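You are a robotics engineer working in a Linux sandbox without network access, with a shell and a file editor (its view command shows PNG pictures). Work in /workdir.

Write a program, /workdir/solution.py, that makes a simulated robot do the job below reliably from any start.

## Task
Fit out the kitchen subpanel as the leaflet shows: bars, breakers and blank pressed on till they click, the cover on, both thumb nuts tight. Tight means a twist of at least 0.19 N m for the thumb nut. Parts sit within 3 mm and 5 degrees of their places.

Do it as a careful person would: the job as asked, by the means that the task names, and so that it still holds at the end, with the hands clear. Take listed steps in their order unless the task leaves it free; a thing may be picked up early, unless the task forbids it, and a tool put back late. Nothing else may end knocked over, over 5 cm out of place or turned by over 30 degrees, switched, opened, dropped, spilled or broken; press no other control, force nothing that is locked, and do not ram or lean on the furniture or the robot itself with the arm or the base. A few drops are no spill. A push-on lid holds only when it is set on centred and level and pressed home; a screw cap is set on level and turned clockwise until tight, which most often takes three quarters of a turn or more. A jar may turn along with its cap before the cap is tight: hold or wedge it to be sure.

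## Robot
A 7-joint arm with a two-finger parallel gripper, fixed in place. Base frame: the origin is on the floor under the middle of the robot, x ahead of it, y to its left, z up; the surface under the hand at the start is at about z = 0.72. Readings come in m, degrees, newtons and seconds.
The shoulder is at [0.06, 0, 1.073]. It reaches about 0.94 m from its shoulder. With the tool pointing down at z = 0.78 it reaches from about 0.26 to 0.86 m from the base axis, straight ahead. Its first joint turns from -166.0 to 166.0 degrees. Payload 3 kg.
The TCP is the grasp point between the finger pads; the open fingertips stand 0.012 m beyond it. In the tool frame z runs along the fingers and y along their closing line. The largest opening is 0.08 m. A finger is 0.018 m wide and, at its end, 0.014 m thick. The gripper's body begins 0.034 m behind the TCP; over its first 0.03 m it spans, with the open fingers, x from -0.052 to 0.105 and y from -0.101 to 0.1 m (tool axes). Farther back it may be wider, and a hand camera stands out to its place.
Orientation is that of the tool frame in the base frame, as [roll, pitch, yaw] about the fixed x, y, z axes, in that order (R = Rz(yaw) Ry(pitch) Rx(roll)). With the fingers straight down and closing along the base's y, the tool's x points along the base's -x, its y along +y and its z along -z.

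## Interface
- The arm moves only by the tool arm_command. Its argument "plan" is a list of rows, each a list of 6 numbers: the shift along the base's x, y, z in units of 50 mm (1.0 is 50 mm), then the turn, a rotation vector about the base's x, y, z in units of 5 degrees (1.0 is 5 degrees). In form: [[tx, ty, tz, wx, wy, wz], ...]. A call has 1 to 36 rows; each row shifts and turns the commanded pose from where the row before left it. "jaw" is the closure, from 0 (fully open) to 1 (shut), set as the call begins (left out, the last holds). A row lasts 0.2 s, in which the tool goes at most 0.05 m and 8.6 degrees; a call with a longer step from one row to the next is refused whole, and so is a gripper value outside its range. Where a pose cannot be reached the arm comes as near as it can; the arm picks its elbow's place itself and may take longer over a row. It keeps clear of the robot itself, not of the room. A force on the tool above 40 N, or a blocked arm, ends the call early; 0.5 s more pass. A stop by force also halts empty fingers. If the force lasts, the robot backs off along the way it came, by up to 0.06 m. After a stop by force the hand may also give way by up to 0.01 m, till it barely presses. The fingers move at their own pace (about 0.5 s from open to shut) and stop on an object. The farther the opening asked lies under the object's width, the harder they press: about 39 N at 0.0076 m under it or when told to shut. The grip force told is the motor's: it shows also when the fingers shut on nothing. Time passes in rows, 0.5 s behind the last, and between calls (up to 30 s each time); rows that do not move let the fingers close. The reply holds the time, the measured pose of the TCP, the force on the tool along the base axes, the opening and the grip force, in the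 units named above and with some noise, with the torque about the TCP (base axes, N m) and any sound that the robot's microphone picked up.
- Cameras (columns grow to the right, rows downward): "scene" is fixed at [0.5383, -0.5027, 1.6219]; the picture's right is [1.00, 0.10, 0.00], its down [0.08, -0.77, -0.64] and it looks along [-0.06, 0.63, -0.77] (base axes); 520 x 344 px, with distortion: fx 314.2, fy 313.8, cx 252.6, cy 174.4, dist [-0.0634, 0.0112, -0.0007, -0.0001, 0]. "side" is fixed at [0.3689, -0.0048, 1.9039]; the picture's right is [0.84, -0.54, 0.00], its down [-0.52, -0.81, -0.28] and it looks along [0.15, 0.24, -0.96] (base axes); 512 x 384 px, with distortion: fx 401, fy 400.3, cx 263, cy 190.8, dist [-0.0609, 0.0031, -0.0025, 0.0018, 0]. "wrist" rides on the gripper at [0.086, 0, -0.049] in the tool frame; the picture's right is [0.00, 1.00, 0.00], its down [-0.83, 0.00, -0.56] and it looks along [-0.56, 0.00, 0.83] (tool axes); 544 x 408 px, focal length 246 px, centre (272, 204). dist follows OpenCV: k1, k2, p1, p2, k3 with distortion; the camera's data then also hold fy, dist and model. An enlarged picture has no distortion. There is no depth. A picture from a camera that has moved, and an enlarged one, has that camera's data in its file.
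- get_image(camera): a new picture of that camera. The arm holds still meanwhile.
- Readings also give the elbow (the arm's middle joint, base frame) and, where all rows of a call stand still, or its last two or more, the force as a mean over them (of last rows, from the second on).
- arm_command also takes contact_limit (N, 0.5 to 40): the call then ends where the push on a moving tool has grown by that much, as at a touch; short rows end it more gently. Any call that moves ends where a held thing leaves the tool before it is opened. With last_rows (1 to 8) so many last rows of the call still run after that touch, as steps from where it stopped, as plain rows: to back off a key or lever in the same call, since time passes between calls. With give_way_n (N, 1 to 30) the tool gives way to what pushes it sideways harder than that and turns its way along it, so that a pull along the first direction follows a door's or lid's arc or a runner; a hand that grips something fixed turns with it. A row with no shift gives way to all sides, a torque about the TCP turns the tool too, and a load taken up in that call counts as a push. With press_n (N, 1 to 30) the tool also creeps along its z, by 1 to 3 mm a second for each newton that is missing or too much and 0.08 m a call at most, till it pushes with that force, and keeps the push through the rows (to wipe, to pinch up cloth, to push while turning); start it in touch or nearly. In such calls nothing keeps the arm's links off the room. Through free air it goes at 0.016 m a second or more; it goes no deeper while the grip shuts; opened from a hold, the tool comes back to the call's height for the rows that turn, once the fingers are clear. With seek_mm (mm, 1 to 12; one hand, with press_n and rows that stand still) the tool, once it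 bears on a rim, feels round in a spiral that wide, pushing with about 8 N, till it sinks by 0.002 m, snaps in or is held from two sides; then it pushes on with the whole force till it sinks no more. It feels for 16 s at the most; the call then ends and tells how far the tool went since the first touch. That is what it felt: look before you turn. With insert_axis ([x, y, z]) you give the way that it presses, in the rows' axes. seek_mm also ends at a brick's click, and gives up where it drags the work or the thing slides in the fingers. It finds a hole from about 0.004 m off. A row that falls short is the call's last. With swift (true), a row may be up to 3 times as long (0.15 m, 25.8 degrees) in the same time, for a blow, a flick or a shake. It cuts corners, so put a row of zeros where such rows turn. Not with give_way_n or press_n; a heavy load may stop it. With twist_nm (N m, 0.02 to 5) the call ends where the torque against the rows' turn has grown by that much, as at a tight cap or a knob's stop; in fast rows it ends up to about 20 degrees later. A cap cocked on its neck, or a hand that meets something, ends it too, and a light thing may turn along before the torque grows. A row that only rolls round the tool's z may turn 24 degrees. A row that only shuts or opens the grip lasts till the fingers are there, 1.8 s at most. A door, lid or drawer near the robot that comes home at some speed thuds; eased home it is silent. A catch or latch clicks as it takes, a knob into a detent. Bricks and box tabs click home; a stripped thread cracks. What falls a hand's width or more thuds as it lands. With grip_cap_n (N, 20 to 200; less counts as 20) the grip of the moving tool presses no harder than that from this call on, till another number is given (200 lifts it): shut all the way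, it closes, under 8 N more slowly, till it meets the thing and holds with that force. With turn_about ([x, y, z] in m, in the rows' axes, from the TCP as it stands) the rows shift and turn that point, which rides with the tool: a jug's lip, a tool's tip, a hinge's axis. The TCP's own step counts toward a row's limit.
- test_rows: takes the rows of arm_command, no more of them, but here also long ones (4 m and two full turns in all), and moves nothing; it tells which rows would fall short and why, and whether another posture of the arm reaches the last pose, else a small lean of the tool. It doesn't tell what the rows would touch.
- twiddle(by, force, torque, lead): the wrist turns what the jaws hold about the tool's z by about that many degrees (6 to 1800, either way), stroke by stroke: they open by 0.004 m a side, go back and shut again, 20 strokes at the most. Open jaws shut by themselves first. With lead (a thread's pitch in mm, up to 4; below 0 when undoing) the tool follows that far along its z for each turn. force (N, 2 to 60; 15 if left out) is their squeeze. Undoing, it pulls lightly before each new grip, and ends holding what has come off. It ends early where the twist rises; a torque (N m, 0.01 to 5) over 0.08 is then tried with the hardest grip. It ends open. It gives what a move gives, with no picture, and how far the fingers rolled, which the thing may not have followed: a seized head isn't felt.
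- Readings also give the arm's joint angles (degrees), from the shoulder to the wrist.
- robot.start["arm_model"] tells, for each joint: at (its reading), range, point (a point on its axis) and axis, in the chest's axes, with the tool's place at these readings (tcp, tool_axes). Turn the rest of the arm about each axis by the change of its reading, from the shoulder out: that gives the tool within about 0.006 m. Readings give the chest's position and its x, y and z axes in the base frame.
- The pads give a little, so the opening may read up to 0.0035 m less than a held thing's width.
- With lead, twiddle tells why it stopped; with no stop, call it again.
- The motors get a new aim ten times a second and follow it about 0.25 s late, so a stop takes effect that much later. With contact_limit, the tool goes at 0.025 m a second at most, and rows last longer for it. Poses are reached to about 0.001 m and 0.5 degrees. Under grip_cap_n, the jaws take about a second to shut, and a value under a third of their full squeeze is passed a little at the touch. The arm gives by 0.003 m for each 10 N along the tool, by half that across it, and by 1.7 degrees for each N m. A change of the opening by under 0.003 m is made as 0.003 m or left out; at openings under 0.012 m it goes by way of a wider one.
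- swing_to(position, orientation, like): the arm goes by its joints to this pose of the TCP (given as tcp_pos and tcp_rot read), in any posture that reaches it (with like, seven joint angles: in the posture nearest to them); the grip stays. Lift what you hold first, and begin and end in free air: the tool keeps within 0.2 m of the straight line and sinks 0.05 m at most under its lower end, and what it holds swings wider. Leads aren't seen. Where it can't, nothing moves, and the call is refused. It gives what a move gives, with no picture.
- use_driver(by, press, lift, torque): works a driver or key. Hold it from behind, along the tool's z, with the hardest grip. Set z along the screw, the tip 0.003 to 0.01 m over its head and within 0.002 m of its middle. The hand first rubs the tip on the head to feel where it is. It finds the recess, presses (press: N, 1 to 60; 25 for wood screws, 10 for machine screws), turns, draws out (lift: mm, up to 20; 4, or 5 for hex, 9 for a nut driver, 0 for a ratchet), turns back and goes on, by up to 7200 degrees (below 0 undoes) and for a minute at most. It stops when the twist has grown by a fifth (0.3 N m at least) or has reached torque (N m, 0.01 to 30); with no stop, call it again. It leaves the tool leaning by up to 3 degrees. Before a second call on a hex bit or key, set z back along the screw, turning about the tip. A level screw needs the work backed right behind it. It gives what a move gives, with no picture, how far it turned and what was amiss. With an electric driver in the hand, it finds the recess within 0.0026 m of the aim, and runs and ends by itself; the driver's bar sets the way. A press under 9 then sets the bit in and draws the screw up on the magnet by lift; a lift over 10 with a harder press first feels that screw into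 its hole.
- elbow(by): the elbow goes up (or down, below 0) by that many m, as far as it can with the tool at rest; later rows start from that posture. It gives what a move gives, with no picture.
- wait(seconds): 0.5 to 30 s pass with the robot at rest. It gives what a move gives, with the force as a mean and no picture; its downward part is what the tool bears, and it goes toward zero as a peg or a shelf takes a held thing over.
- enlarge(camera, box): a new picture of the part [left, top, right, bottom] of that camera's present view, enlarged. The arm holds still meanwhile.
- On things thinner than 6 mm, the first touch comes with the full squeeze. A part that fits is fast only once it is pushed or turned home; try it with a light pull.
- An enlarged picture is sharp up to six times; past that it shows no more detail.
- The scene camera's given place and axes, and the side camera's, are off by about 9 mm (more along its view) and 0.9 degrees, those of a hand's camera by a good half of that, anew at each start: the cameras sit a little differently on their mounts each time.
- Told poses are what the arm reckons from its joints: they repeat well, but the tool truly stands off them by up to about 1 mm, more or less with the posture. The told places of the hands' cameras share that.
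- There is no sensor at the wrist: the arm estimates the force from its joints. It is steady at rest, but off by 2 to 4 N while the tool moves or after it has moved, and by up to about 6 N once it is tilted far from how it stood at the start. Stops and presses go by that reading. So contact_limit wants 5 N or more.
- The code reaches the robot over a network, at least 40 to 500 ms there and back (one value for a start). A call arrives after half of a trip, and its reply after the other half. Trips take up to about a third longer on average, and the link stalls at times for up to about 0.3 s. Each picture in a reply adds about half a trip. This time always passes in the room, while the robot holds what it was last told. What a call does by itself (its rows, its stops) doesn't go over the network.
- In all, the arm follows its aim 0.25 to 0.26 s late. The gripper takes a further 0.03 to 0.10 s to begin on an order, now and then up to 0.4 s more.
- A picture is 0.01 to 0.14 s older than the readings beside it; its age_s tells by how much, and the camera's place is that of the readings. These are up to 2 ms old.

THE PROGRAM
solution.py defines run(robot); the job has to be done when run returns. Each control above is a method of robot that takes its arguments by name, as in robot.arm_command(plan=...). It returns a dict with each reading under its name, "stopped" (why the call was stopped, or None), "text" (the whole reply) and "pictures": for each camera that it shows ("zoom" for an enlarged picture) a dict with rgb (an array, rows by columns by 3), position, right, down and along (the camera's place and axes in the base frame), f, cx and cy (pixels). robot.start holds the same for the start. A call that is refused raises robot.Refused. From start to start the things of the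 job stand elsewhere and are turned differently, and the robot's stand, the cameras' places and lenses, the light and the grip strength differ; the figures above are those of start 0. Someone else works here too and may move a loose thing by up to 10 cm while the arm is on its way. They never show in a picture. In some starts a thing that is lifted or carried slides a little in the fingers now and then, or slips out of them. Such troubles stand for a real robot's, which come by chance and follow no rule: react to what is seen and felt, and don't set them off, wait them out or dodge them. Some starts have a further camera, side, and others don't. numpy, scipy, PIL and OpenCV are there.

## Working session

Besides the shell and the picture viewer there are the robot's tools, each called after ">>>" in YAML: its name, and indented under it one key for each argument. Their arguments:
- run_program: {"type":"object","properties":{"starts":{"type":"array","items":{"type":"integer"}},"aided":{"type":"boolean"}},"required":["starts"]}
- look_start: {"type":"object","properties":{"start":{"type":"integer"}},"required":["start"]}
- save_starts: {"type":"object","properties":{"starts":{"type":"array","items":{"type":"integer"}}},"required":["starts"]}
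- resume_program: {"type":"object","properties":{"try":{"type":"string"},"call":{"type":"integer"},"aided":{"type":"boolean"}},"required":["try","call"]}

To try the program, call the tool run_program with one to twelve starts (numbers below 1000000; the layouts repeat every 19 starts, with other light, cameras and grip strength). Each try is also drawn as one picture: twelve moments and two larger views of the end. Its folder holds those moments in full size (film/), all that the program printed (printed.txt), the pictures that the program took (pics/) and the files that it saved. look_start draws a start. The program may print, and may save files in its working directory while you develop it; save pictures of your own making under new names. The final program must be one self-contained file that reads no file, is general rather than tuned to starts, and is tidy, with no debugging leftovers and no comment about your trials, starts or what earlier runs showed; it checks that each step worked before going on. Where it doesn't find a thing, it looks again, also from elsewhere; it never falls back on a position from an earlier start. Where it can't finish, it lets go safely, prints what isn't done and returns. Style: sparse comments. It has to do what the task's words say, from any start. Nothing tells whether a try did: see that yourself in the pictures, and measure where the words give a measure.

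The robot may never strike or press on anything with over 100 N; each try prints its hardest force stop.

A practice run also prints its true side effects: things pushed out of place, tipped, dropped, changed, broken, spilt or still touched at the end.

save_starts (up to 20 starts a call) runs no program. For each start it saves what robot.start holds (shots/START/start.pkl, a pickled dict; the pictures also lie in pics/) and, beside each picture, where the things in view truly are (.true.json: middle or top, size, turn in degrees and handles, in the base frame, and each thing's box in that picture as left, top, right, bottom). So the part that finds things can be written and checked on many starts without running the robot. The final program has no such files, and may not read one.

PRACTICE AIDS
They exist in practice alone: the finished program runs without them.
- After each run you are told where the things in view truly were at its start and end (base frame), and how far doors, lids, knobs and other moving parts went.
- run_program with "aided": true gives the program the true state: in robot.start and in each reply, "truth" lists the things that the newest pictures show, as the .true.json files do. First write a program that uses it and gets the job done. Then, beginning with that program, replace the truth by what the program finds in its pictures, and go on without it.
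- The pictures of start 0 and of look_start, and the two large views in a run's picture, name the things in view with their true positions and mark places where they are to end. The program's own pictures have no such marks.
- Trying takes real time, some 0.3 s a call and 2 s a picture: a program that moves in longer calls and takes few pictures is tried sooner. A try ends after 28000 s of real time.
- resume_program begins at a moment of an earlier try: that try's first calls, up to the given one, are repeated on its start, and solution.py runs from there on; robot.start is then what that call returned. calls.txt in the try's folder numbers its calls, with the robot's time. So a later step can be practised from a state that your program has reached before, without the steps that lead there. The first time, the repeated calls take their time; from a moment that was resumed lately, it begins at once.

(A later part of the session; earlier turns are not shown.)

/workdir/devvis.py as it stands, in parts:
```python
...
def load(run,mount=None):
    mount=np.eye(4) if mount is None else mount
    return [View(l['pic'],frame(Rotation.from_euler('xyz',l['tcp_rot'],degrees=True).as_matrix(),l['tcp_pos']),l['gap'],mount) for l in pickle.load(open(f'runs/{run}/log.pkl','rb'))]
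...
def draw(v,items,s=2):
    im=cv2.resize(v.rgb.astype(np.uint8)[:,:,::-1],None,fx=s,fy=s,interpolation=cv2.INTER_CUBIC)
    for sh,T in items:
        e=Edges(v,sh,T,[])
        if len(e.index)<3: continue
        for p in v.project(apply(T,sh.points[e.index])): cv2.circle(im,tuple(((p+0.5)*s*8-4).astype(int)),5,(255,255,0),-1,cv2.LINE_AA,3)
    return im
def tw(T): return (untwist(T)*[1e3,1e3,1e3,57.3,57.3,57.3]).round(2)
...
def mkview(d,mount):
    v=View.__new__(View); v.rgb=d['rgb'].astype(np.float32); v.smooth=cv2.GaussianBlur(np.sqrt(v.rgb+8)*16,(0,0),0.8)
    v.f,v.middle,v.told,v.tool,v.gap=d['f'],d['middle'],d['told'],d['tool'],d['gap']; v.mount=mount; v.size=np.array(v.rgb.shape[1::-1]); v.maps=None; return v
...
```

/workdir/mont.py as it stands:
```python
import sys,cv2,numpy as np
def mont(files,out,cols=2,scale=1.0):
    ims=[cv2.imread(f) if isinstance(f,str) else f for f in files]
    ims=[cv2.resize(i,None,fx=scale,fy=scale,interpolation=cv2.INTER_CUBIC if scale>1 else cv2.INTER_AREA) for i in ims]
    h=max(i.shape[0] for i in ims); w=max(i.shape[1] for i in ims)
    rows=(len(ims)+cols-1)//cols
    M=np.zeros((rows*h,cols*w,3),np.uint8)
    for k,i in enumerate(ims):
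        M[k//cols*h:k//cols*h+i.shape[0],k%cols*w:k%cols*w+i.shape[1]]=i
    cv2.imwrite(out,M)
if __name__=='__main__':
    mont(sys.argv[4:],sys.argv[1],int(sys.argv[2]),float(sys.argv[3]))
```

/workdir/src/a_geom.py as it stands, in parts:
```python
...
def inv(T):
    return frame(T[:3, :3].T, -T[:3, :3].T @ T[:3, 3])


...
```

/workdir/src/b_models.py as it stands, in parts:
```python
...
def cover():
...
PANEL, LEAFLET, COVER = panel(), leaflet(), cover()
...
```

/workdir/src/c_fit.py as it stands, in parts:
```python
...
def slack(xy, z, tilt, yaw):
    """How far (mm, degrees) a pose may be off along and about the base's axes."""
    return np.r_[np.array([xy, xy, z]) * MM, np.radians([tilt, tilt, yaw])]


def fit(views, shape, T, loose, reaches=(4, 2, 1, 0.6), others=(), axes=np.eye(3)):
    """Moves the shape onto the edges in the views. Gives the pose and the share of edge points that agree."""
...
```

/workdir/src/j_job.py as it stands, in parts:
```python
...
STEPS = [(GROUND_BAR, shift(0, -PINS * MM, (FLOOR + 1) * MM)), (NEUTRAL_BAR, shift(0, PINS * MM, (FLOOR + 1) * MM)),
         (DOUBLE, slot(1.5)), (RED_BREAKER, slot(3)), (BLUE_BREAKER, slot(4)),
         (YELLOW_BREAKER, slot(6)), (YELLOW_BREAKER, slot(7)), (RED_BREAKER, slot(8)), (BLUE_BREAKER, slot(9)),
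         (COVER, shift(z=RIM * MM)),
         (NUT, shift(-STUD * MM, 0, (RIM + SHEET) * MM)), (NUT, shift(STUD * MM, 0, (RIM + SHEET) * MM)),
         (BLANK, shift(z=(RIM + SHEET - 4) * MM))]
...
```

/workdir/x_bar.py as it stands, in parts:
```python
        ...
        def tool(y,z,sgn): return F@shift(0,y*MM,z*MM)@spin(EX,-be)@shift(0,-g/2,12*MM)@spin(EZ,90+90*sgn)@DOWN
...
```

```bash
cd /workdir; cat src/h_grips.py src/i_hand.py src/j_job.py
```

```text
# ---------------------------------------------------------------- ways to hold the parts

class Grip:
    """The tool's pose in a part's frame, the part's width between the pads, and how little the grip is liked."""

    def __init__(self, pose, width, cost, final):
        self.pose, self.width, self.cost, self.final = pose, width * MM, cost, final
        self.gap = min(OPEN, self.width + 13 * MM)

    def suits(self, rest):
        """Whether the hand keeps off the bench when the part rests like this."""
        tool = rest @ self.pose
        low = [apply(T, shape.corners)[:, 2].min() for shape, T in fingers(tool, self.gap) + [(PALM, tool)]]
        return abs(tool[2, 1]) < 0.2 and tool[2, 2] < -0.15 and min(low[:2]) > 1.4 * MM and low[2] > 4 * MM


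def pinch(point, closing, back, width, cost=0.0, final=False):
    """The hand at point (mm) with its wrist toward back, both ways round."""
    return [Grip(frame(np.c_[np.cross(back, y), y, -back], np.array(point) * MM), width, cost, final)
            for y in (closing, -closing)]


def leaning(up, toward, degrees):
    return up * np.cos(np.radians(degrees)) + toward * np.sin(np.radians(degrees))


def fingertip(degrees):
    """How far (mm) a leaning finger reaches below the TCP."""
    return 12 * np.cos(np.radians(degrees)) + 9.5 * abs(np.sin(np.radians(degrees)))


def breaker_grips(kind):
    half, grips = kind.shape.hi[0] / MM, []
    grips += pinch((0, 0, 59.2), EY, EZ, 44, final=True)
    for s in (1, -1):
        for a in (22, 36, 46, 54, 62, 70, 77, 90):
            for x, cost in ((half - 7, 0), (half + 1, 12))[:1 + (a > 60)]:
                grips += pinch((s * x, 0, 47 + fingertip(a)), EY, leaning(EZ, s * EX, a), 44, cost + abs(a - 60) / 6)
        for a, (y, top), (depth, cost) in itertools.product((0, -18, 18, -35, 35), ((14, 60), (33, 45.4), (-33, 45.4)),
                                                            ((19, 5), (11, 14))):
            y = y if top == 60 else np.sign(y) * (23.5 + fingertip(90 - abs(a)) * (a * y > 0) + (9.5 + abs(a) / 5) * (a * y <= 0))
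            grips += pinch((s * (half - depth + fingertip(a)), y, top / 2), EZ, leaning(s * EX, EY, a), top, cost + abs(a) / 4)
    for a in (0, -20, 20, -38, 38):
        grips += pinch((0, 0, 55), EX, leaning(EZ, EY, a), 2 * half, 5 + abs(a) / 4)
    return grips


def bar_grips():
    grips = []
    for x, a in itertools.product((0, -22, 22, -42, 42), (0, -20, 20, -36, 36)):
        cost = abs(x) / 4 + abs(a) / 4
        grips += pinch((x, 0, 12 + fingertip(a)), EY, leaning(EZ, EX, a), 11.6, cost, x == a == 0)
        for grip in pinch((x, fingertip(a) - 5, 10.5), EZ, leaning(EY, EX, a), 21.5, cost):
            grip.pose = shift(z=10.5 * MM) @ spin(EX, -9.6) @ shift(z=-10.5 * MM) @ grip.pose
            grips.append(grip)
    return grips


def nut_grips():
    grips = []
    for yaw, (a, low) in itertools.product(range(0, 180, 15), ((0, 5), (0, 9), (-22, 3), (22, 3), (-38, 2), (38, 2))):
        side, closing = apply(spin(EZ, yaw), [EX, EY])
        back = leaning(EZ, side, a)
        point = side * 3 * back.dot(side) + EZ * (low + fingertip(a))
        grips += pinch(point, closing, back, 26.6, low + abs(a) / 4, a == 0)
    return grips


def blank_grips():
    grips = []
    for a, (low, cost) in itertools.product((0, -20, 20, -36, 36), ((9, 0), (15, 8))):
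        grips += pinch((a / 7, 0, low + fingertip(a)), EY, leaning(EZ, EX, a), 33.4, cost + abs(a) / 4, a == 0)
        grips += pinch((0, 0, low + fingertip(a)), EX, leaning(EZ, EY, a), 9.8, cost + abs(a) / 4)
    return grips


def cover_grips():
    return [grip for x, y, a in itertools.product((0, -16, 16), (-50, 50), (0, -15, 15, -30, 30))
            for grip in pinch((x, y, 27), EY, leaning(EZ, EX, a), 8.6, abs(x) / 2 + abs(a) / 4, True)]


def roll_path(along, flip):
    """Tool poses, in the frame of a lying bar, by which one pad's edge rolls it onto its base."""
    rest, edge, gap = GROUND_BAR.rests[1], 4.5, ROLL_GAP
    hinge = shift(along, apply(rest, [0, -7.75 * MM, 9 * MM])[1] + 9 * MM)
    a = np.radians(np.arange(0, 51, 5))
    arc = [(-2.6 - edge, 16.0), (-1.3 - edge, 15.8)]
    arc += list(zip(15.5 * np.sin(a) - edge * np.cos(a), 15.5 * np.cos(a) + edge * np.sin(a)))
    arc += [(11.5, 13.5), (14, 14.5), (17, 16)]
    hand = spin(EX, 8) @ shift(0, -gap / 2, 12 * MM) @ spin(EZ, flip) @ DOWN
    return [inv(rest) @ hinge @ shift(0, y * MM, (z - 2.3) * MM) @ hand for y, z in arc]


ROLL_GAP = 23 * MM
ROLLS = []
for offset, turn in itertools.product((0, -18, 18, -32, 32), (0, 180)):
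    ROLLS.append(Grip(roll_path(offset * MM, turn)[7], 23, abs(offset) / 2, False))
    ROLLS[-1].path = roll_path(offset * MM, turn)


@functools.cache
def grips_at(kind, rest):
    """The grips that can be taken on a part in one of its rests."""
    makers = {NUT: nut_grips, BLANK: blank_grips, COVER: cover_grips, GROUND_BAR: bar_grips, NEUTRAL_BAR: bar_grips}
    if not hasattr(kind, 'grips'):
        kind.grips = makers[kind]() if kind in makers else breaker_grips(kind)
    return sorted((grip for grip in kind.grips if grip.suits(kind.rests[rest])), key=lambda grip: grip.cost)


@functools.cache
def awkward_grips_at(kind, rest):
    """Askew and shallow grips that do for getting a part out of a tight place."""
    shape, grips = kind.bulk, []
    pad = np.array([(x, 0, z) for x in np.linspace(-7.5, 7.5, 6) for z in np.linspace(-6.5, 10.5, 7)]) * MM
    for grip in grips_at(kind, rest):
        if (kind.rests[rest] @ grip.pose)[2, 2] > -0.9 or (kind is NUT and grip.cost > 5):
            continue
        for x, up, pitch, roll in itertools.product((0, -6, 6), (0, 3, 6), (0, -5, 5, -9, 9, -14, 14), (0, -9, 9)):
            pose = grip.pose @ shift(x * MM, 0, -up * MM) @ spin(EY, pitch) @ spin(EX, roll)
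            overlap = min((shape.depth(apply(pose, pad + [0, 0, s * grip.width * np.sin(np.radians(roll)) / 2])) < 0).sum()
                          for s in (1, -1))
            other = Grip(pose, grip.width / MM, 40 - overlap + abs(roll) + abs(pitch) / 3 + abs(x), False)
            if overlap >= 9 and other.suits(kind.rests[rest]) and all(
                    body.distance(apply(inv(T), shape.cloud), MM) >= MM for body, T in fingers(pose, grip.width + 7 * MM)):
                grips.append(other)
    return sorted(grips, key=lambda grip: grip.cost)


# ---------------------------------------------------------------- picking up and setting down

LIFT = 55 * MM


class Handler(Looker):
    """Takes parts, stands them up and sets them down."""

    def usable(self, pose, grips, obstacles, count=6, margin=3 * MM):
        """Some grips that the hand can take on a part at pose, best first."""
        tools = [pose @ grip.pose for grip in grips]
        if not tools:
            return []
        postures, reached = self.linkage.solve(tools + [raised(T, LIFT) for T in tools])
        joints, found = self.linkage.forward(postures)[1], []
        for i in np.flatnonzero(reached.reshape(2, -1).all(0)):
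            room = self.room_for(obstacles, tools[i], grips[i].gap, joints[i], margin)
            if room >= margin:
                found.append((grips[i].cost - 1.5 * room / MM + self.linkage.strain(postures[i]), i))
                if len(found) >= count:
                    break
        return [grips[i] for _, i in sorted(found)]

    @staticmethod
    def room_for(obstacles, tool, gap, joints, least):
        room = min(12 * MM, obstacles.arm_room(joints))
        for height in (0, LIFT / 2, LIFT):
            if room >= least:
                room = min(room, obstacles.hand_room(raised(tool, height), gap, 12 * MM))
        return room

    def at_seat(self, kind, grips, seats):
        """The grips with which a part can be brought to one of its seats, each with that seat."""
        pairs = list(itertools.product(grips, seats))
        tools = [seat @ grip.pose for grip, seat in pairs]
        postures, reached = self.linkage.solve(tools + [raised(T, 0.1) for T in tools])
        strain = abs(postures[:len(pairs), 6] - self.linkage.easy[6].mean())
        return {pairs[i][0]: pairs[i][1] for i in np.argsort(-strain) if reached.reshape(2, -1).all(0)[i]}

    def onward(self, kind, rest, seats):
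        """The grips that bring a part in this rest a step nearer to its seat."""
        if rest == 0:
            return list(self.at_seat(kind, [grip for grip in grips_at(kind, 0) if grip.final], seats))
        if kind in BARS:
            return ROLLS
        return [grip for grip in grips_at(kind, rest) if grip in grips_at(kind, 0)]

    def free_spot(self, thing, grip, rest, then=None, shun=None):
        """A pose on the bench at which the part can be set down, and taken again by one of the grips then."""
        kind, obstacles = thing.kind, self.obstacles(thing)
        shape = kind.bulk
        grid = apply(self.panel, [(x, y, 0) for x in np.arange(-0.6, 0.61, 0.025) for y in np.arange(-0.18, 0.45, 0.025)])
        space = cKDTree(obstacles.points[:, :2]).query(grid[:, :2])[0]
        reach = np.linalg.norm((grid - self.linkage.shoulder)[:, :2], axis=1)
        costs = 3 * (shape.radius + 0.07 - space).clip(0) + 0.5 * abs(reach - 0.58) + 0.3 * np.linalg.norm(grid - thing.centre, axis=1)
        keep = (space > (shape.hi - shape.lo)[:2].min() / 2 + 0.012) & (reach > 0.33) & (reach < 0.78)
        if shun is not None:
            keep &= np.linalg.norm(grid - shun, axis=1) > 0.16 + shape.radius
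        places = []
        for i in np.argsort(costs):
            if keep[i] and len(places) < 60 and all(np.linalg.norm(grid[i] - p) > 0.04 for p in places):
                places.append(grid[i])
        for group in (places[:4], places[4:20], places[20:]):
            poses = [shift(*p) @ spin(EZ, yaw) @ centred(kind, rest) for p in group for yaw in range(0, 360, 20)]
            poses = [T for T in poses if self.is_on_bench(shape, T) and obstacles.room(shape, T, 0.014) >= 0.014]
            if not poses:
                continue
            postures, reached = self.linkage.solve([T @ grip.pose for T in poses])
            joints = self.linkage.forward(postures)[1]
            strain = (abs(postures - self.linkage.easy.mean(1)) / np.ptp(self.linkage.easy, axis=1))[:, 3:].max(1)
            for i in np.argsort(strain):
                if (reached[i] and self.room_for(obstacles, poses[i] @ grip.pose, grip.gap, joints[i], 8 * MM) >= 8 * MM
                        and self.usable(poses[i], [grip], obstacles, 1)
                        and (then is None or self.usable(poses[i], then, obstacles, 1, 9 * MM))):
                    return poses[i]
        return None

    def is_on_bench(self, shape, T):
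        corners = apply(inv(self.panel) @ T, shape.corners)[:, :2]
        return (corners > BENCH[0] + 0.02).all() and (corners < BENCH[1] - 0.02).all()

    def way_to_move(self, thing, grips, rest, **wishes):
        for grip in self.usable(thing.pose, grips, self.obstacles(thing))[:4]:
            spot = self.free_spot(thing, grip, rest, **wishes)
            if spot is not None:
                return thing, grip, spot
        return None

    def next_move(self, thing, seats):
        """What to do next for a part, as (part, grip, where to set it down or None); None if nothing can be done."""
        kind, rest = thing.kind, thing.rest
        onward = self.onward(kind, rest, seats)
        if rest == 0 or kind in BARS:
            grips = self.usable(thing.pose, onward, self.obstacles(thing), margin=(4 if rest else 3) * MM)
            move = (thing, grips[0], None) if grips else None
        else:
            move = self.way_to_move(thing, onward, 0, then=self.onward(kind, 0, seats))
        return move or self.way_to_move(thing, grips_at(kind, rest), rest, then=onward)

    def awkward_move(self, thing, seats):
        kind, rest = thing.kind, thing.rest
        return self.way_to_move(thing, awkward_grips_at(kind, rest), rest, then=self.onward(kind, rest, seats))

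    def way_to_clear(self, thing):
        """A move that takes a neighbour out of the way."""
        loose = [t for t in self.things if t.kind in STOCK and not t.fitted and t is not thing]
        loose.sort(key=lambda t: np.linalg.norm(t.centre - thing.centre) - t.kind.shape.radius)
        grips = grips_at(thing.kind, thing.rest)
        for count in range(1, 6):
            if self.usable(thing.pose, grips, self.obstacles(thing, *loose[:count]), 1):
                for other in loose[count - 1::-1]:
                    move = self.way_to_move(other, grips_at(other.kind, other.rest), other.rest, shun=thing.centre)
                    if move:
                        return move
        return None

    def hover(self, thing, grip):
        """Goes over a part and makes sure that it is still there."""
        self.arm.jaws(grip.gap)
        self.travel(raised(thing.pose @ grip.pose, LIFT))
        view = self.view()
        score, T = settle([view], thing.kind, thing.pose, self.bodies(thing), self.ground, (3, 1.5, 1, 0.6))
        if score < 0.55 or apart(T, thing.pose)[0] > 5 * MM:
            raise Trouble(f'the {thing.kind.name} is not where it was')
        thing.pose = T
        self.recheck(view, thing)
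        if not self.usable(T, [grip], self.obstacles(thing), margin=MM):
            raise Trouble(f'something is in the way of the {thing.kind.name}')

    def descend(self, goal):
        arm = self.arm
        arm.follow([raised(goal, LIFT - 5 * MM)])
        if arm.follow([goal], contact_limit=9):
            arm.follow([raised(goal, LIFT)])
            raise Trouble('the hand met something')

    def take(self, thing, grip):
        arm = self.arm
        self.hover(thing, grip)
        goal = thing.pose @ grip.pose
        self.descend(goal)
        arm.jaws(SHUT)
        if abs(arm.gap + 1.5 * MM - grip.width) > 3.5 * MM:
            self.let_go(grip.gap)
            raise Trouble(f'the {thing.kind.name} was not gripped')
        self.held, self.in_hand, self.width = thing, inv(grip.pose), arm.gap
        self.grip, self.taken_rest = grip, thing.rest
        arm.follow([raised(goal, 8 * MM), raised(goal, LIFT)], stride=0.02)
        self.check_hold()

    def check_hold(self):
        if self.arm.gap < self.width - 3 * MM:
            raise Trouble(f'the {self.held.kind.name} slipped out')

    def look_at_hand(self, *also):
        """Measures how the part sits in the fingers. Gives the view."""
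        arm, shape = self.arm, self.held.kind.shape
        self.check_hold()
        view = self.view(np.vstack([apply(arm.tool @ self.in_hand, shape.corners * 1.1), *also]))
        loose = np.r_[np.array([5, 0.5, 5]) * MM, np.radians([1.5, 10, 1.5])]
        slips = [UPRIGHT] + [shift(x * MM, 0, z * MM) @ spin(EY, a) for x, z, a in itertools.product((0, -6, 6), (0, 6), (0, -12, 12))]
        best = (None, 0)
        for slip in slips:
            found = fit([view], shape, arm.tool @ slip @ self.in_hand, loose, (3, 2, 1, 0.6), self.bodies(), arm.tool[:3, :3])
            best = max(best, found, key=lambda f: f[1])
            if best[1] > 0.72:
                break
        if best[1] > 0.4:
            self.in_hand = inv(arm.tool) @ best[0]
        self.agreement = best[1]
        return view

    def let_go(self, gap, lift=LIFT):
        arm = self.arm
        if self.held:
            self.held.pose, self.held = arm.tool @ self.in_hand, None
        arm.jaws(gap)
        arm.follow([raised(arm.aim, 20 * MM), raised(arm.aim, lift)], stride=0.02)

    def set_down(self, spot):
        arm, thing = self.arm, self.held
        self.travel(raised(spot @ inv(self.in_hand), 0.04))
        if thing.kind not in BARS:
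            self.recheck(self.look_at_hand())
        goal = spot @ inv(self.in_hand)
        arm.follow([raised(goal, 0.03)])
        arm.follow([raised(goal, 4 * MM)], contact_limit=7) or arm.follow([raised(goal, -1.2 * MM)], stride=0.0015, contact_limit=6)
        self.check_hold()
        if arm.tool[2, 3] > goal[2, 3] + 9 * MM:
            arm.follow([raised(arm.aim, LIFT)])
            raise Trouble('the spot is not free')
        self.let_go(self.grip.gap)
        thing.pose = spot

    def roll(self, thing, grip):
        """Rolls a lying bar onto its base: one pad's edge presses on the base's side, the other pad backs it up."""
        arm = self.arm
        self.hover(thing, grip)
        arm.jaws(ROLL_GAP)
        path = [thing.pose @ T for T in grip.path]
        self.descend(raised(path[0], 6 * MM))
        arm.follow(path[:1], stride=0.002, rest=1)
        arm.follow(path[1:], rest=1)
        arm.jaws(ROLL_GAP + 10 * MM)
        arm.follow([raised(arm.aim, LIFT)], stride=0.015)
        thing.pose = thing.pose @ inv(thing.kind.rests[1]) @ shift(y=4 * MM)


# ---------------------------------------------------------------- the job

def slot(number):
    return shift((number - 5) * PITCH * MM, 0, (BED + 1.5) * MM)


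STEPS = [(GROUND_BAR, shift(0, -PINS * MM, (FLOOR + 1) * MM)), (NEUTRAL_BAR, shift(0, PINS * MM, (FLOOR + 1) * MM)),
         (DOUBLE, slot(1.5)), (RED_BREAKER, slot(3)), (BLUE_BREAKER, slot(4)),
         (YELLOW_BREAKER, slot(6)), (YELLOW_BREAKER, slot(7)), (RED_BREAKER, slot(8)), (BLUE_BREAKER, slot(9)),
         (COVER, shift(z=RIM * MM)),
         (NUT, shift(-STUD * MM, 0, (RIM + SHEET) * MM)), (NUT, shift(STUD * MM, 0, (RIM + SHEET) * MM)),
         (BLANK, shift(z=(RIM + SHEET - 4) * MM))]


class Fitter(Handler):
    """Fits the parts into the panel."""

    current = None

    def get_bearings(self):
        far = self.find_panel()
        self.take_stock(far + self.survey(0.36, np.arange(-0.5, 0.52, 0.25), (-0.07, 0.18)), 0.55)

    def plan(self, kind, seats):
        self.search(kind)
        loose = sorted(self.loose(kind), key=lambda t: (t is not self.current, t.rest > 0))
        for way in (self.next_move, self.awkward_move, lambda t, _: self.way_to_clear(t)):
            for thing in loose:
                move = way(thing, seats)
                if move:
                    return move
        for thing in loose:
            self.inspect(thing)
        raise Trouble(f'the {kind.name} cannot be got at')

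    def fetch(self, kind, seats):
        """Takes a part upright, regripping it as needed. Gives the seat that it can be brought to."""
        seen = None
        for _ in range(20):
            thing, grip, spot = self.plan(kind, seats)
            self.current = thing
            if thing is not seen:
                seen = thing if self.inspect(thing) else None
            elif spot is not None:
                self.take(thing, grip)
                self.set_down(spot)
                seen = None
            elif thing.rest:
                self.roll(thing, grip)
                seen = None
            else:
                self.take(thing, grip)
                return inv(self.panel) @ self.at_seat(kind, [grip], seats)[grip]
        raise Trouble(f'the {kind.name} would not stand up')

    def sight(self, seat):
        """The tool pose that brings the held part to its seat, from one picture of both."""
        view = self.look_at_hand(apply(self.panel @ seat, box(70, 60, 1).corners))
        others = self.bodies()[1:] + [(self.held.kind.shape, self.arm.tool @ self.in_hand)]
        panel, agreement = fit([view], PANEL.shape, self.panel, slack(2, 0.2, 0.01, 0.2), (2, 1.2, 0.8, 0.6), others)
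        self.local = panel if agreement > 0.5 else self.panel
        self.panel_agreement = agreement
        return self.local @ seat @ inv(self.in_hand)

    def lower_to(self, seat, aside, high, low):
        """Brings the held part down beside its neighbours and then onto its seat. Gives the pose aimed at."""
        arm, beside = self.arm, shift(aside) @ seat
        self.travel(raised(self.panel @ beside @ inv(self.in_hand), high))
        goal = self.sight(beside)
        if arm.follow([raised(goal, high), raised(goal, low)], contact_limit=8):
            raise Trouble(f'the {self.held.kind.name} met something over its place')
        goal = self.sight(seat)
        arm.follow([raised(goal, low)], rest=1)
        arm.follow([raised(goal, -3 * MM)], stride=0.0015, contact_limit=6)
        self.check_hold()
        return goal

    def snap_in(self, goal):
        arm = self.arm
        snapped = arm.heard
        if not snapped and arm.tool[2, 3] > goal[2, 3] + 3.5 * MM:
            snapped = arm.press(12, seek_mm=4)
        for force in (12, 20, 28, 34):
            snapped = snapped or arm.press(force)
        arm.follow([arm.tool])
        if not snapped:
            raise Trouble(f'the {self.held.kind.name} did not click')

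    def install(self, kind, seat):
        ways = [self.panel @ seat @ spin(EZ, yaw) for yaw in range(0, 360, 180 if kind in BARS else kind.period)]
        seat = self.fetch(kind, ways)
        thing = self.held
        self.snap_in(self.lower_to(seat, 2.5 * MM * (kind in BREAKERS), 0.078, 0.013))
        self.let_go(self.grip.width + 8 * MM, 0.08)
        thing.pose, thing.fitted = self.panel @ seat, True

    def recover(self):
        """Gets the hand free and empty after a trouble."""
        arm, thing = self.arm, self.held
        if thing and arm.gap < self.width - 3 * MM:
            thing.pose, self.held = arm.tool @ self.in_hand, None
            self.forget(thing)
        low = self.ground + (0.17 if self.held else 0.12) - arm.tool[2, 3]
        if low > 0:
            arm.follow([raised(arm.aim, low)], stride=0.02)
        if self.held:
            spot = self.free_spot(thing, self.grip, self.taken_rest)
            if spot is None:
                raise Trouble(f'there is no room to set the {thing.kind.name} down')
            self.set_down(spot)

    def carry_out(self, kind, seat):
        troubled = False
        for attempt in range(12):
            try:
                if troubled:
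                    self.recover()
                return self.install(kind, seat)
            except Trouble as trouble:
                print(f'{kind.name}: {trouble}')
                troubled = True
        raise Trouble(f'the {kind.name} could not be fitted')
```

```bash
cd /workdir; cat x_lib.py x_trace.py x_ins.py x_cov.py build.sh
```

```text
import pickle,time
np.set_printoptions(suppress=True,linewidth=160,precision=4)
def tw(T): return (untwist(T)*[1e3,1e3,1e3,57.3,57.3,57.3]).round(1)
def dump(name,views,**k):
    pickle.dump(dict(views=[dict(rgb=v.rgb.astype(np.uint8),f=v.f,middle=v.middle,told=v.told,tool=v.tool,gap=v.gap) for v in views],**k),open(name+'.pkl','wb'))
KINDS={k.name:k for k in list(STOCK)+[LEAFLET]}
def restore(j,s):
    L=pickle.load(open(f'/workdir/lay/{s}.pkl','rb')); j.panel=L['panel']; j.arm.mount[:]=L['mount']; j.wood=L['wood']
    j.things=[Thing(KINDS[n],T) for n,T in L['things']]
def pick(j,name,i=0): return [t for t in j.things if t.kind.name.startswith(name)][i]
def trace(cls,name,fmt):
    f=getattr(cls,name)
    def g(self,*a,**k):
        try: r=f(self,*a,**k)
        except Trouble as e:
            print(f'  {name}: TROUBLE {e}'); raise
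        o=fmt(self,r,*a)
        if o: print(f'  {name}',o)
        return r
    setattr(cls,name,g)
def where(j,t): return f"{t.kind.name[:3]} {(apply(inv(j.panel),t.centre)[:2]*1e3).round()} rest{t.rest}"
class Counting:
    def __init__(s,r,n=0): s._r=r; s.n=n; s.start=r.start; s.Refused=r.Refused
    def __getattr__(s,k):
        f=getattr(s._r,k)
        def g(**a):
            s.n+=1; r=f(**a)
            with open('log.txt','a') as o: o.write(repr((s.n,k,{x:(len(y) if x=='plan' else np.round(y,3).tolist() if isinstance(y,list) else y) for x,y in a.items()},{x:r.get(x) for x in ('t','tcp_pos','tcp_rot','joint angles','wrist_force','finger_gap','stopped')},[l for l in r.get('text','').split('\n') if l.startswith('heard') or 'short' in l]))+'\n')
            return r
        return g
def save(j,tag):
    r=j.arm.robot
    pickle.dump(dict(n=r.n,start=r.start,aim=j.arm.aim,panel=j.panel,mount=j.arm.mount,wood=j.wood,things=[(t.kind.name,t.pose,t.fitted) for t in j.things],
        held=j.things.index(j.held) if j.held else None,in_hand=j.in_hand,width=getattr(j,'width',0),local=getattr(j,'local',None)),open(f'ck_{tag}.pkl','wb')); print('checkpoint',tag,r.n)
def resume(robot,path):
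    L=pickle.load(open('/workdir/runs/'+path+'.pkl','rb')); r=Counting(robot,L['n']); r.start=L['start']; j=Fitter(r)
    j.arm.hold_still(1); j.arm.aim=L['aim']; j.panel=L['panel']; j.arm.mount[:]=L['mount']; j.wood=L['wood']; j.things=[]
    for n,T,f in L['things']: j.things.append(Thing(KINDS[n],T)); j.things[-1].fitted=f
    j.held=None if L['held'] is None else j.things[L['held']]; j.in_hand=L['in_hand']; j.width=L['width']; j.local=L['local']; j.current=None; j.agreement=0
    return j
def extra(a): return [l[:110] for l in a.reply['text'].split('\n') if not l.startswith(('mean','t:','tcp_','wrist_','finger_','grip_','joint','elbow','chest'))]
trace(Looker,'inspect',lambda j,r,t:f'{r} {where(j,t)}')
trace(Looker,'forget',lambda j,r,t:f'{where(j,t)}')
trace(Handler,'take',lambda j,r,t,g:f'tilt {np.degrees(np.arccos(-j.arm.tool[2,2])):.0f} w {g.width*1e3:.1f} gap {j.arm.gap*1e3:.1f} grip {j.arm.reply["grip_force"]} F {j.arm.force[2]} n{j.arm.robot.n}')
trace(Handler,'set_down',lambda j,r,s:f'tilt {np.degrees(np.arccos(-j.arm.tool[2,2])):.0f} ag {getattr(j,"agreement",0):.2f} inhand {tw(j.in_hand@j.grip.pose)}')
trace(Handler,'roll',lambda j,r,t,g:'done')
trace(Fitter,'sight',lambda j,r,s:f'hand {j.agreement:.2f} {tw(j.in_hand@j.grip.pose)} panel {j.panel_agreement:.2f} {tw(inv(j.panel)@j.local)[[0,1,5]]}')
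trace(Fitter,'lower_to',lambda j,r,*a:f'touch {((j.arm.tool-r)[:3,3]*1e3).round(1)}')
trace(Arm,'press',lambda a,r,n:f'{n} z {a.tool[2,3]*1e3:.1f} {extra(a)}')
def run(robot):
    j=Fitter(Counting(robot)); j.get_bearings(); print('stock',[where(j,t) for t in j.things],'lacking',[k.name for k in j.lacking()]); save(j,'0')
    for i,(kind,seat) in enumerate(STEPS[:9]):
        print(kind.name); j.carry_out(kind,seat); save(j,str(i+1))
def run(robot):
    j=resume(robot,'019_start0/ck_9'); a=j.arm; V=[]
    for yaw in (0,90,180):
        j.travel(a.gaze(apply(j.panel,[0,0,.06]),.2,heading(j.panel[:3,1])+yaw-90,-5)); V.append(j.view(apply(j.panel,box(160,60,(20,90)).corners)))
    dump('mounted',V,panel=j.panel,mount=a.mount)
    kind,seat=STEPS[9]
    seat=j.fetch(kind,[j.panel@seat@spin(EZ,y) for y in (0,180)]); print('grip',tw(j.grip.pose),a.force,a.reply['wrist_torque'])
    V=[j.view()]
    j.travel(raised(j.panel@seat@inv(j.in_hand),.06)); V.append(j.view())
    goal=j.sight(seat); V.append(j.view())
    a.follow([raised(goal,.06),raised(goal,.026)],contact_limit=6); V.append(j.view()); print(extra(a))
    goal=j.sight(seat)
    dump('cover',V,panel=j.panel,mount=a.mount,in_hand=j.in_hand); save(j,'cov')
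#!/bin/bash
# usage: build.sh [tail.py]  -> solution.py
cd /workdir; cat src/[a-y]_*.py ${1:-src/z_run.py} ${@:2} > solution.py; python3 -m py_compile solution.py && wc -l solution.py
```

```bash
cd /workdir; cat showv.py; python3 showv.py runs/020_start0/cover.pkl 2 1.3 "0,1,2,3"; cp v/a.png v/b.png; python3 showv.py runs/020_start0/mounted.pkl 2 1.3 "0,1,2"
```

```text
exec(open('/workdir/devvis.py').read())
import sys
d=pickle.load(open(sys.argv[1],'rb')); idx=eval(sys.argv[4]) if len(sys.argv)>4 else range(len(d['views']))
ims=[]
for i in idx:
    im=d['views'][i]['rgb'][:,:,::-1].copy(); cv2.putText(im,f"{i} {d.get('tags',{}).get(i,'')}",(3,22),0,0.8,(0,255,255),2); ims.append(im)
mont(ims,'v/a.png',int(sys.argv[2]),float(sys.argv[3])); print('ok',len(d['views']))
ok 4
ok 3
```

View /workdir/v/b.png

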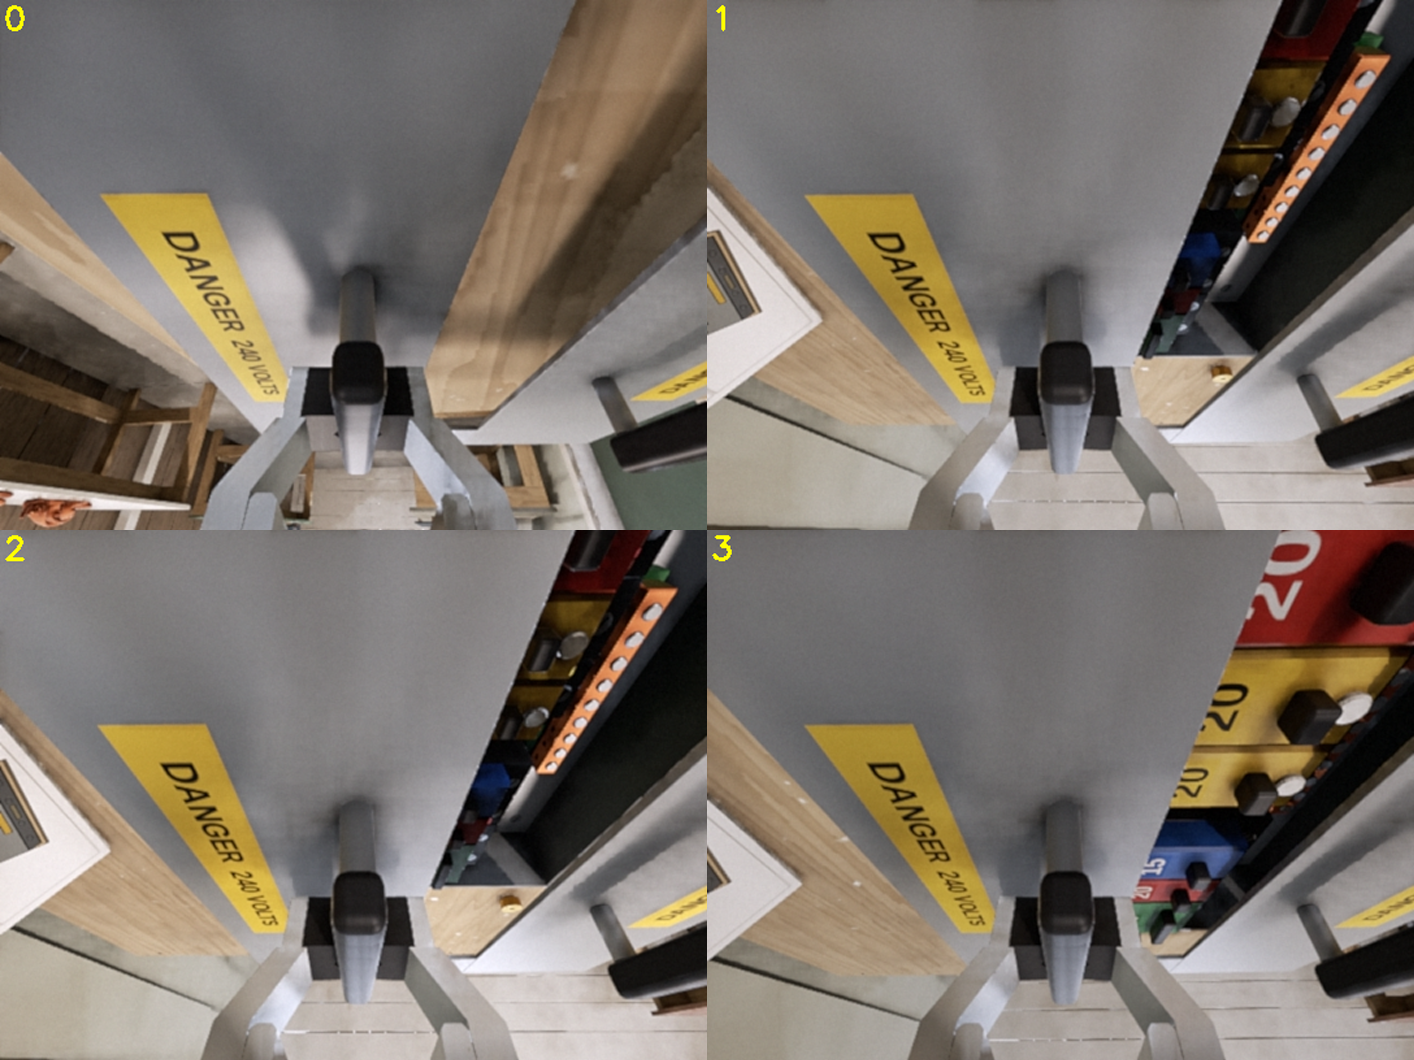

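View /workdir/v/a.png

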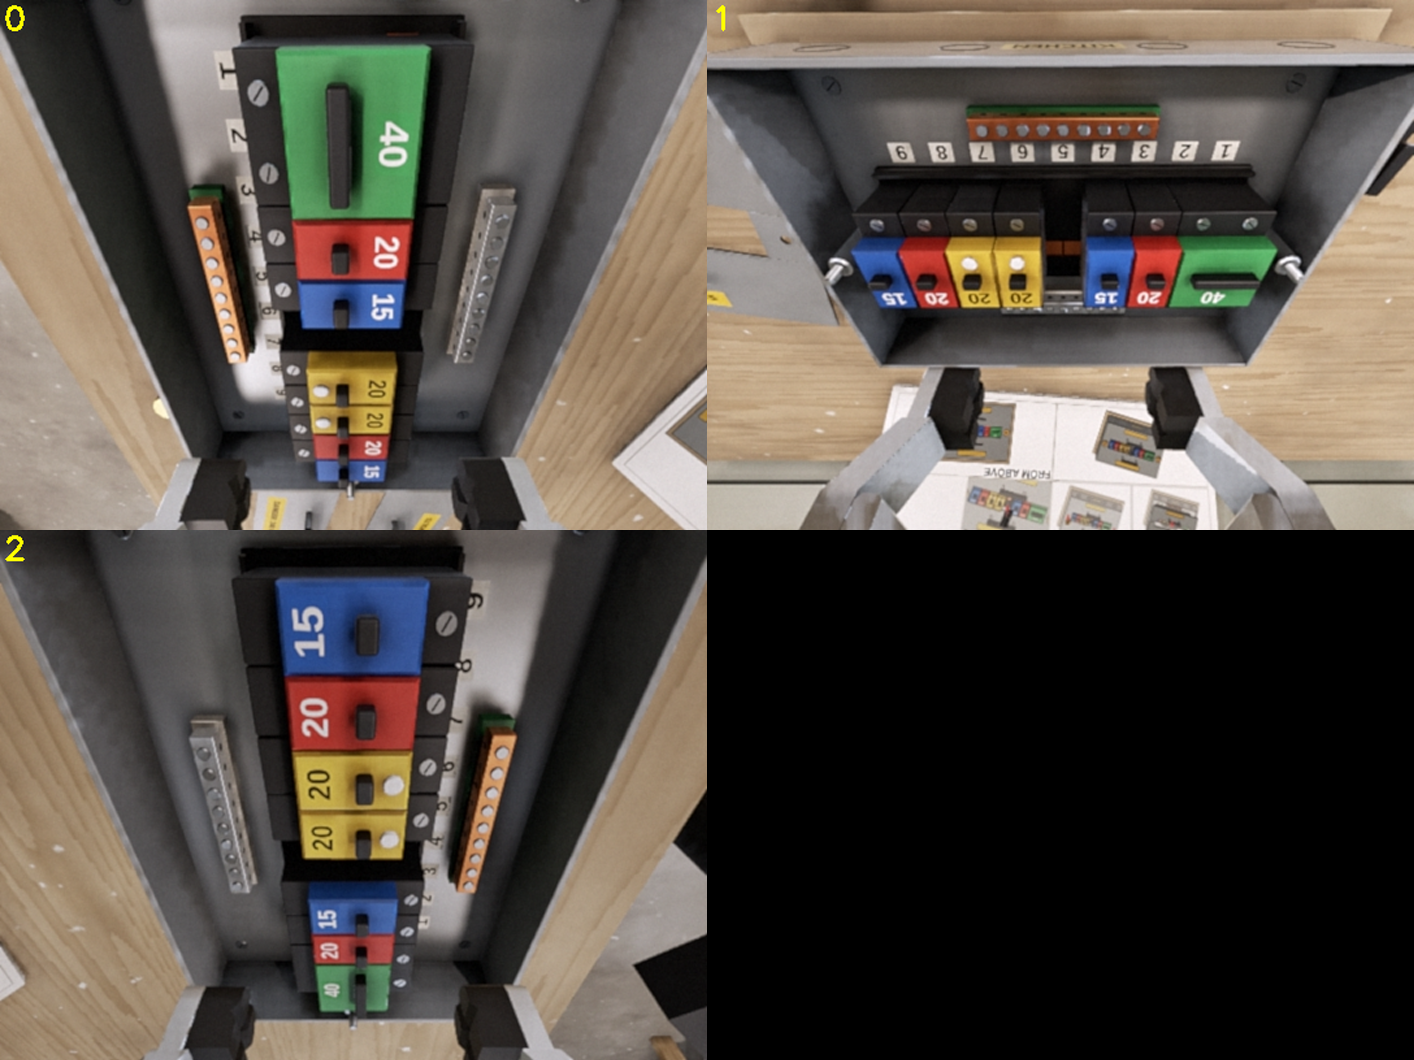

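```bash
cd /workdir; cat devvis.py; grep -n -i "cover\|nut\|blank" runs/020_start0/printed.txt | head; ls runs/020_start0; cat runs/020_start0/printed.txt
```

```text
for f in sorted(__import__('glob').glob('/workdir/src/[a-y]_*.py')): exec(compile(open(f).read(),f,'exec'))
import pickle,glob,json,time
from mont import mont
def load(run,mount=None):
    mount=np.eye(4) if mount is None else mount
    return [View(l['pic'],frame(Rotation.from_euler('xyz',l['tcp_rot'],degrees=True).as_matrix(),l['tcp_pos']),l['gap'],mount) for l in pickle.load(open(f'runs/{run}/log.pkl','rb'))]
def startview(s):
    d=pickle.load(open(f'shots/{s}/start.pkl','rb')); return View(d['pictures']['wrist'],frame(Rotation.from_euler('xyz',d['tcp_rot'],degrees=True).as_matrix(),d['tcp_pos']),0.08,np.eye(4))
PAL=np.array([[90,70,40],[0,0,0],[255,0,0],[0,80,255],[0,220,0],[255,255,0],[255,120,0],[255,0,255],[255,255,255],[140,140,140]],np.uint8)
def tonepic(v):
    m=v.maps[...,:10]*[.8,1,1,1,1,1.02,1,1,1.05,.9]; o=PAL[m.argmax(2)]; o[m.max(2)<0.4]=(0,160,160); return o[:,:,::-1].copy()
def draw(v,items,s=2):
    im=cv2.resize(v.rgb.astype(np.uint8)[:,:,::-1],None,fx=s,fy=s,interpolation=cv2.INTER_CUBIC)
    for sh,T in items:
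        e=Edges(v,sh,T,[])
        if len(e.index)<3: continue
        for p in v.project(apply(T,sh.points[e.index])): cv2.circle(im,tuple(((p+0.5)*s*8-4).astype(int)),5,(255,255,0),-1,cv2.LINE_AA,3)
    return im
def tw(T): return (untwist(T)*[1e3,1e3,1e3,57.3,57.3,57.3]).round(2)
np.set_printoptions(suppress=True,linewidth=160,precision=4)
def mkview(d,mount):
    v=View.__new__(View); v.rgb=d['rgb'].astype(np.float32); v.smooth=cv2.GaussianBlur(np.sqrt(v.rgb+8)*16,(0,0),0.8)
    v.f,v.middle,v.told,v.tool,v.gap=d['f'],d['middle'],d['told'],d['tool'],d['gap']; v.mount=mount; v.size=np.array(v.rgb.shape[1::-1]); v.maps=None; return v
def survey(path):
    d=pickle.load(open(path,'rb')); V=[mkview(x,d['mount']) for x in d['views']]
    for v in V: v.maps=tone_maps(v.rgb,d['wood'])
    return V,d
def bgr(v): return v.rgb.astype(np.uint8)[:,:,::-1].copy()
class Fake:
    class Refused(Exception): pass
    def __init__(s,n):
        s.start=pickle.load(open(f'/workdir/shots/{n%19}/start.pkl','rb')); s.L=Linkage(s.start); s.q=np.array(s.start['joint angles']); s.T=s.L.forward(s.q)[0][0]; s.gap=0.08; s.n=0
    def reply(s):
        s.n+=1
        return {'stopped':None,'text':'','t':0,'tcp_pos':s.T[:3,3].tolist(),'tcp_rot':Rotation.from_matrix(s.T[:3,:3]).as_euler('xyz',degrees=True).tolist(),'joint angles':s.q.tolist(),'finger_gap':s.gap,'wrist_force':[0,0,0],'wrist_torque':[0,0,0],'grip_force':0}
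    def swing_to(s,position,orientation,like):
        s.T=frame(Rotation.from_euler('xyz',orientation,degrees=True).as_matrix(),position); s.q=np.array(like); return s.reply()
    def arm_command(s,plan,jaw=None,**k):
        for r in plan:
            r=np.array(r); s.T=frame(Rotation.from_rotvec(r[3:]*5,degrees=True).as_matrix()@s.T[:3,:3],s.T[:3,3]+r[:3]*0.05)
        s.q=s.L.solve(s.T)[0][0]
        if jaw is not None: s.gap=0.08*(1-jaw)
        return s.reply()
def picviews(run,mount):
    V=[]
    for f in sorted(glob.glob(f'runs/{run}/pics/*.json')):
        if 'true' in f or 'scene' in f or 'side' in f or '/000_' in f: continue
        c=json.load(open(f)); c['rgb']=cv2.imread(f[:-4]+'png')[:,:,::-1]; v=View(c,np.eye(4),0.08,mount); V.append(v)
    cam=Arm(Fake(0)).camera
    for v in V: v.tool=v.told@inv(cam)
    return V
SURV={s:glob.glob(f'/workdir/runs/*_start{s}/survey.pkl') for s in range(19)}
SURV={s:sorted(f)[-1] for s,f in SURV.items() if f}
def truth(s):
    seen={}
    for c in ['side','scene','wrist']:
        for t in json.load(open(f'/workdir/shots/{s%19}/pics/000_{c}.true.json'))['things']: seen[(t['name'],tuple(t['centre']))]=t
    return list(seen.values())
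def bench_wood(V,panel):
    pts=apply(panel,[(x,y,0) for x in np.arange(-.6,.6,.02) for y in np.arange(-.18,.2,.02) if abs(x)>.2]); px=[]
    for v in V:
        uv=v.project(pts); ok=v.inside(uv,2); px.append(v.rgb[uv[ok,1].astype(int),uv[ok,0].astype(int)])
    px=np.vstack(px); r,g,b=px.T; w=(r-b)/(r+1); return np.median(px[(r>g)&(g>b)&(r>70)&(w<.6)&(w>np.median(w)*.8)],0)
calls.txt
ck_cov.pkl
cover.pkl
film
film.png
log.txt
mounted.pkl
pics
printed.txt
solution.py
  inspect True cov [363.  -6.] rest0
  take tilt 15 w 8.6 gap 9.9 grip 39.2 F -6.8 n562
grip [  0.   50.   27.  178.5   0.  -23.5] [-0.4  0.5 -6.8] [-0.2, 0.17, 0.05]
  sight hand 0.73 [ 0.4 -0.1 -1.7  0.4 -0.3 -0.3] panel 0.73 [ 0.2  0.7 -0. ]
['stops so far: 1']
  sight hand 0.80 [ 0.1 -0.4 -0.4  0.8 -0.4  0.1] panel 0.50 [0. 0. 0.]
checkpoint cov 573
```

```bash
cd /workdir; cat > t_seat.py <<'E'
exec(open('/workdir/devvis.py').read())
d=pickle.load(open('runs/020_start0/mounted.pkl','rb')); V=[mkview(x,d['mount']) for x in d['views']]; P=d['panel']
items=[(k.shape,P@s) for k,s in STEPS[:9]]
print('panel z',P[2,3])
out=[]
for i,(k,s) in enumerate(STEPS[:9]):
    others=[(PANEL.bulk,P)]+items[:i]+items[i+1:]
    T,a=fit(V,k.shape,P@s,slack(3,4,1,2),(3,2,1.2,.8,.6),others)
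    print(k.name,tw(inv(P@s)@T),round(a,2)); out.append((k.shape,T))
d=pickle.load(open('runs/020_start0/cover.pkl','rb')); W=[mkview(x,d['mount']) for x in d['views']]
ims=[]
for v in W[2:]:
    T=v.tool@d['in_hand']
    print(tw(inv(P)@T))
    ims.append(draw(v,[(COVER.shape,T)]+out[2:]))
mont(ims+[draw(V[1],out+[(PANEL.shape,P)])],'v/a.png',2,0.9)
E
python3 t_seat.py
```

```text
panel z 0.7199948366402914
ground bar [ 0.23 -0.03 -1.23  0.36 -0.16  0.09] 0.59
neutral bar [-0.35 -0.83 -0.2   0.14  0.02 -0.01] 0.63
double breaker [-0.16  0.52 -0.47  0.39  0.13  0.33] 0.66
red breaker [ 0.18  0.27 -0.13  0.05  0.03  0.12] 0.76
blue breaker [ 0.33  0.24  0.01  0.14 -0.05  0.33] 0.74
yellow breaker [-0.17  0.13 -0.36 -0.15 -0.14 -0.23] 0.75
yellow breaker [ 0.5   0.16 -0.3  -0.15 -0.23  0.57] 0.78
red breaker [ 0.21  0.52 -0.37  0.18  0.38 -0.29] 0.71
blue breaker [ 0.29  0.5  -0.39  0.27  0.05 -0.25] 0.71
[ -0.64   1.3  125.04   0.84   0.49  -0.58]
[-1.22  0.7  90.74  0.26  0.29 -0.63]
```

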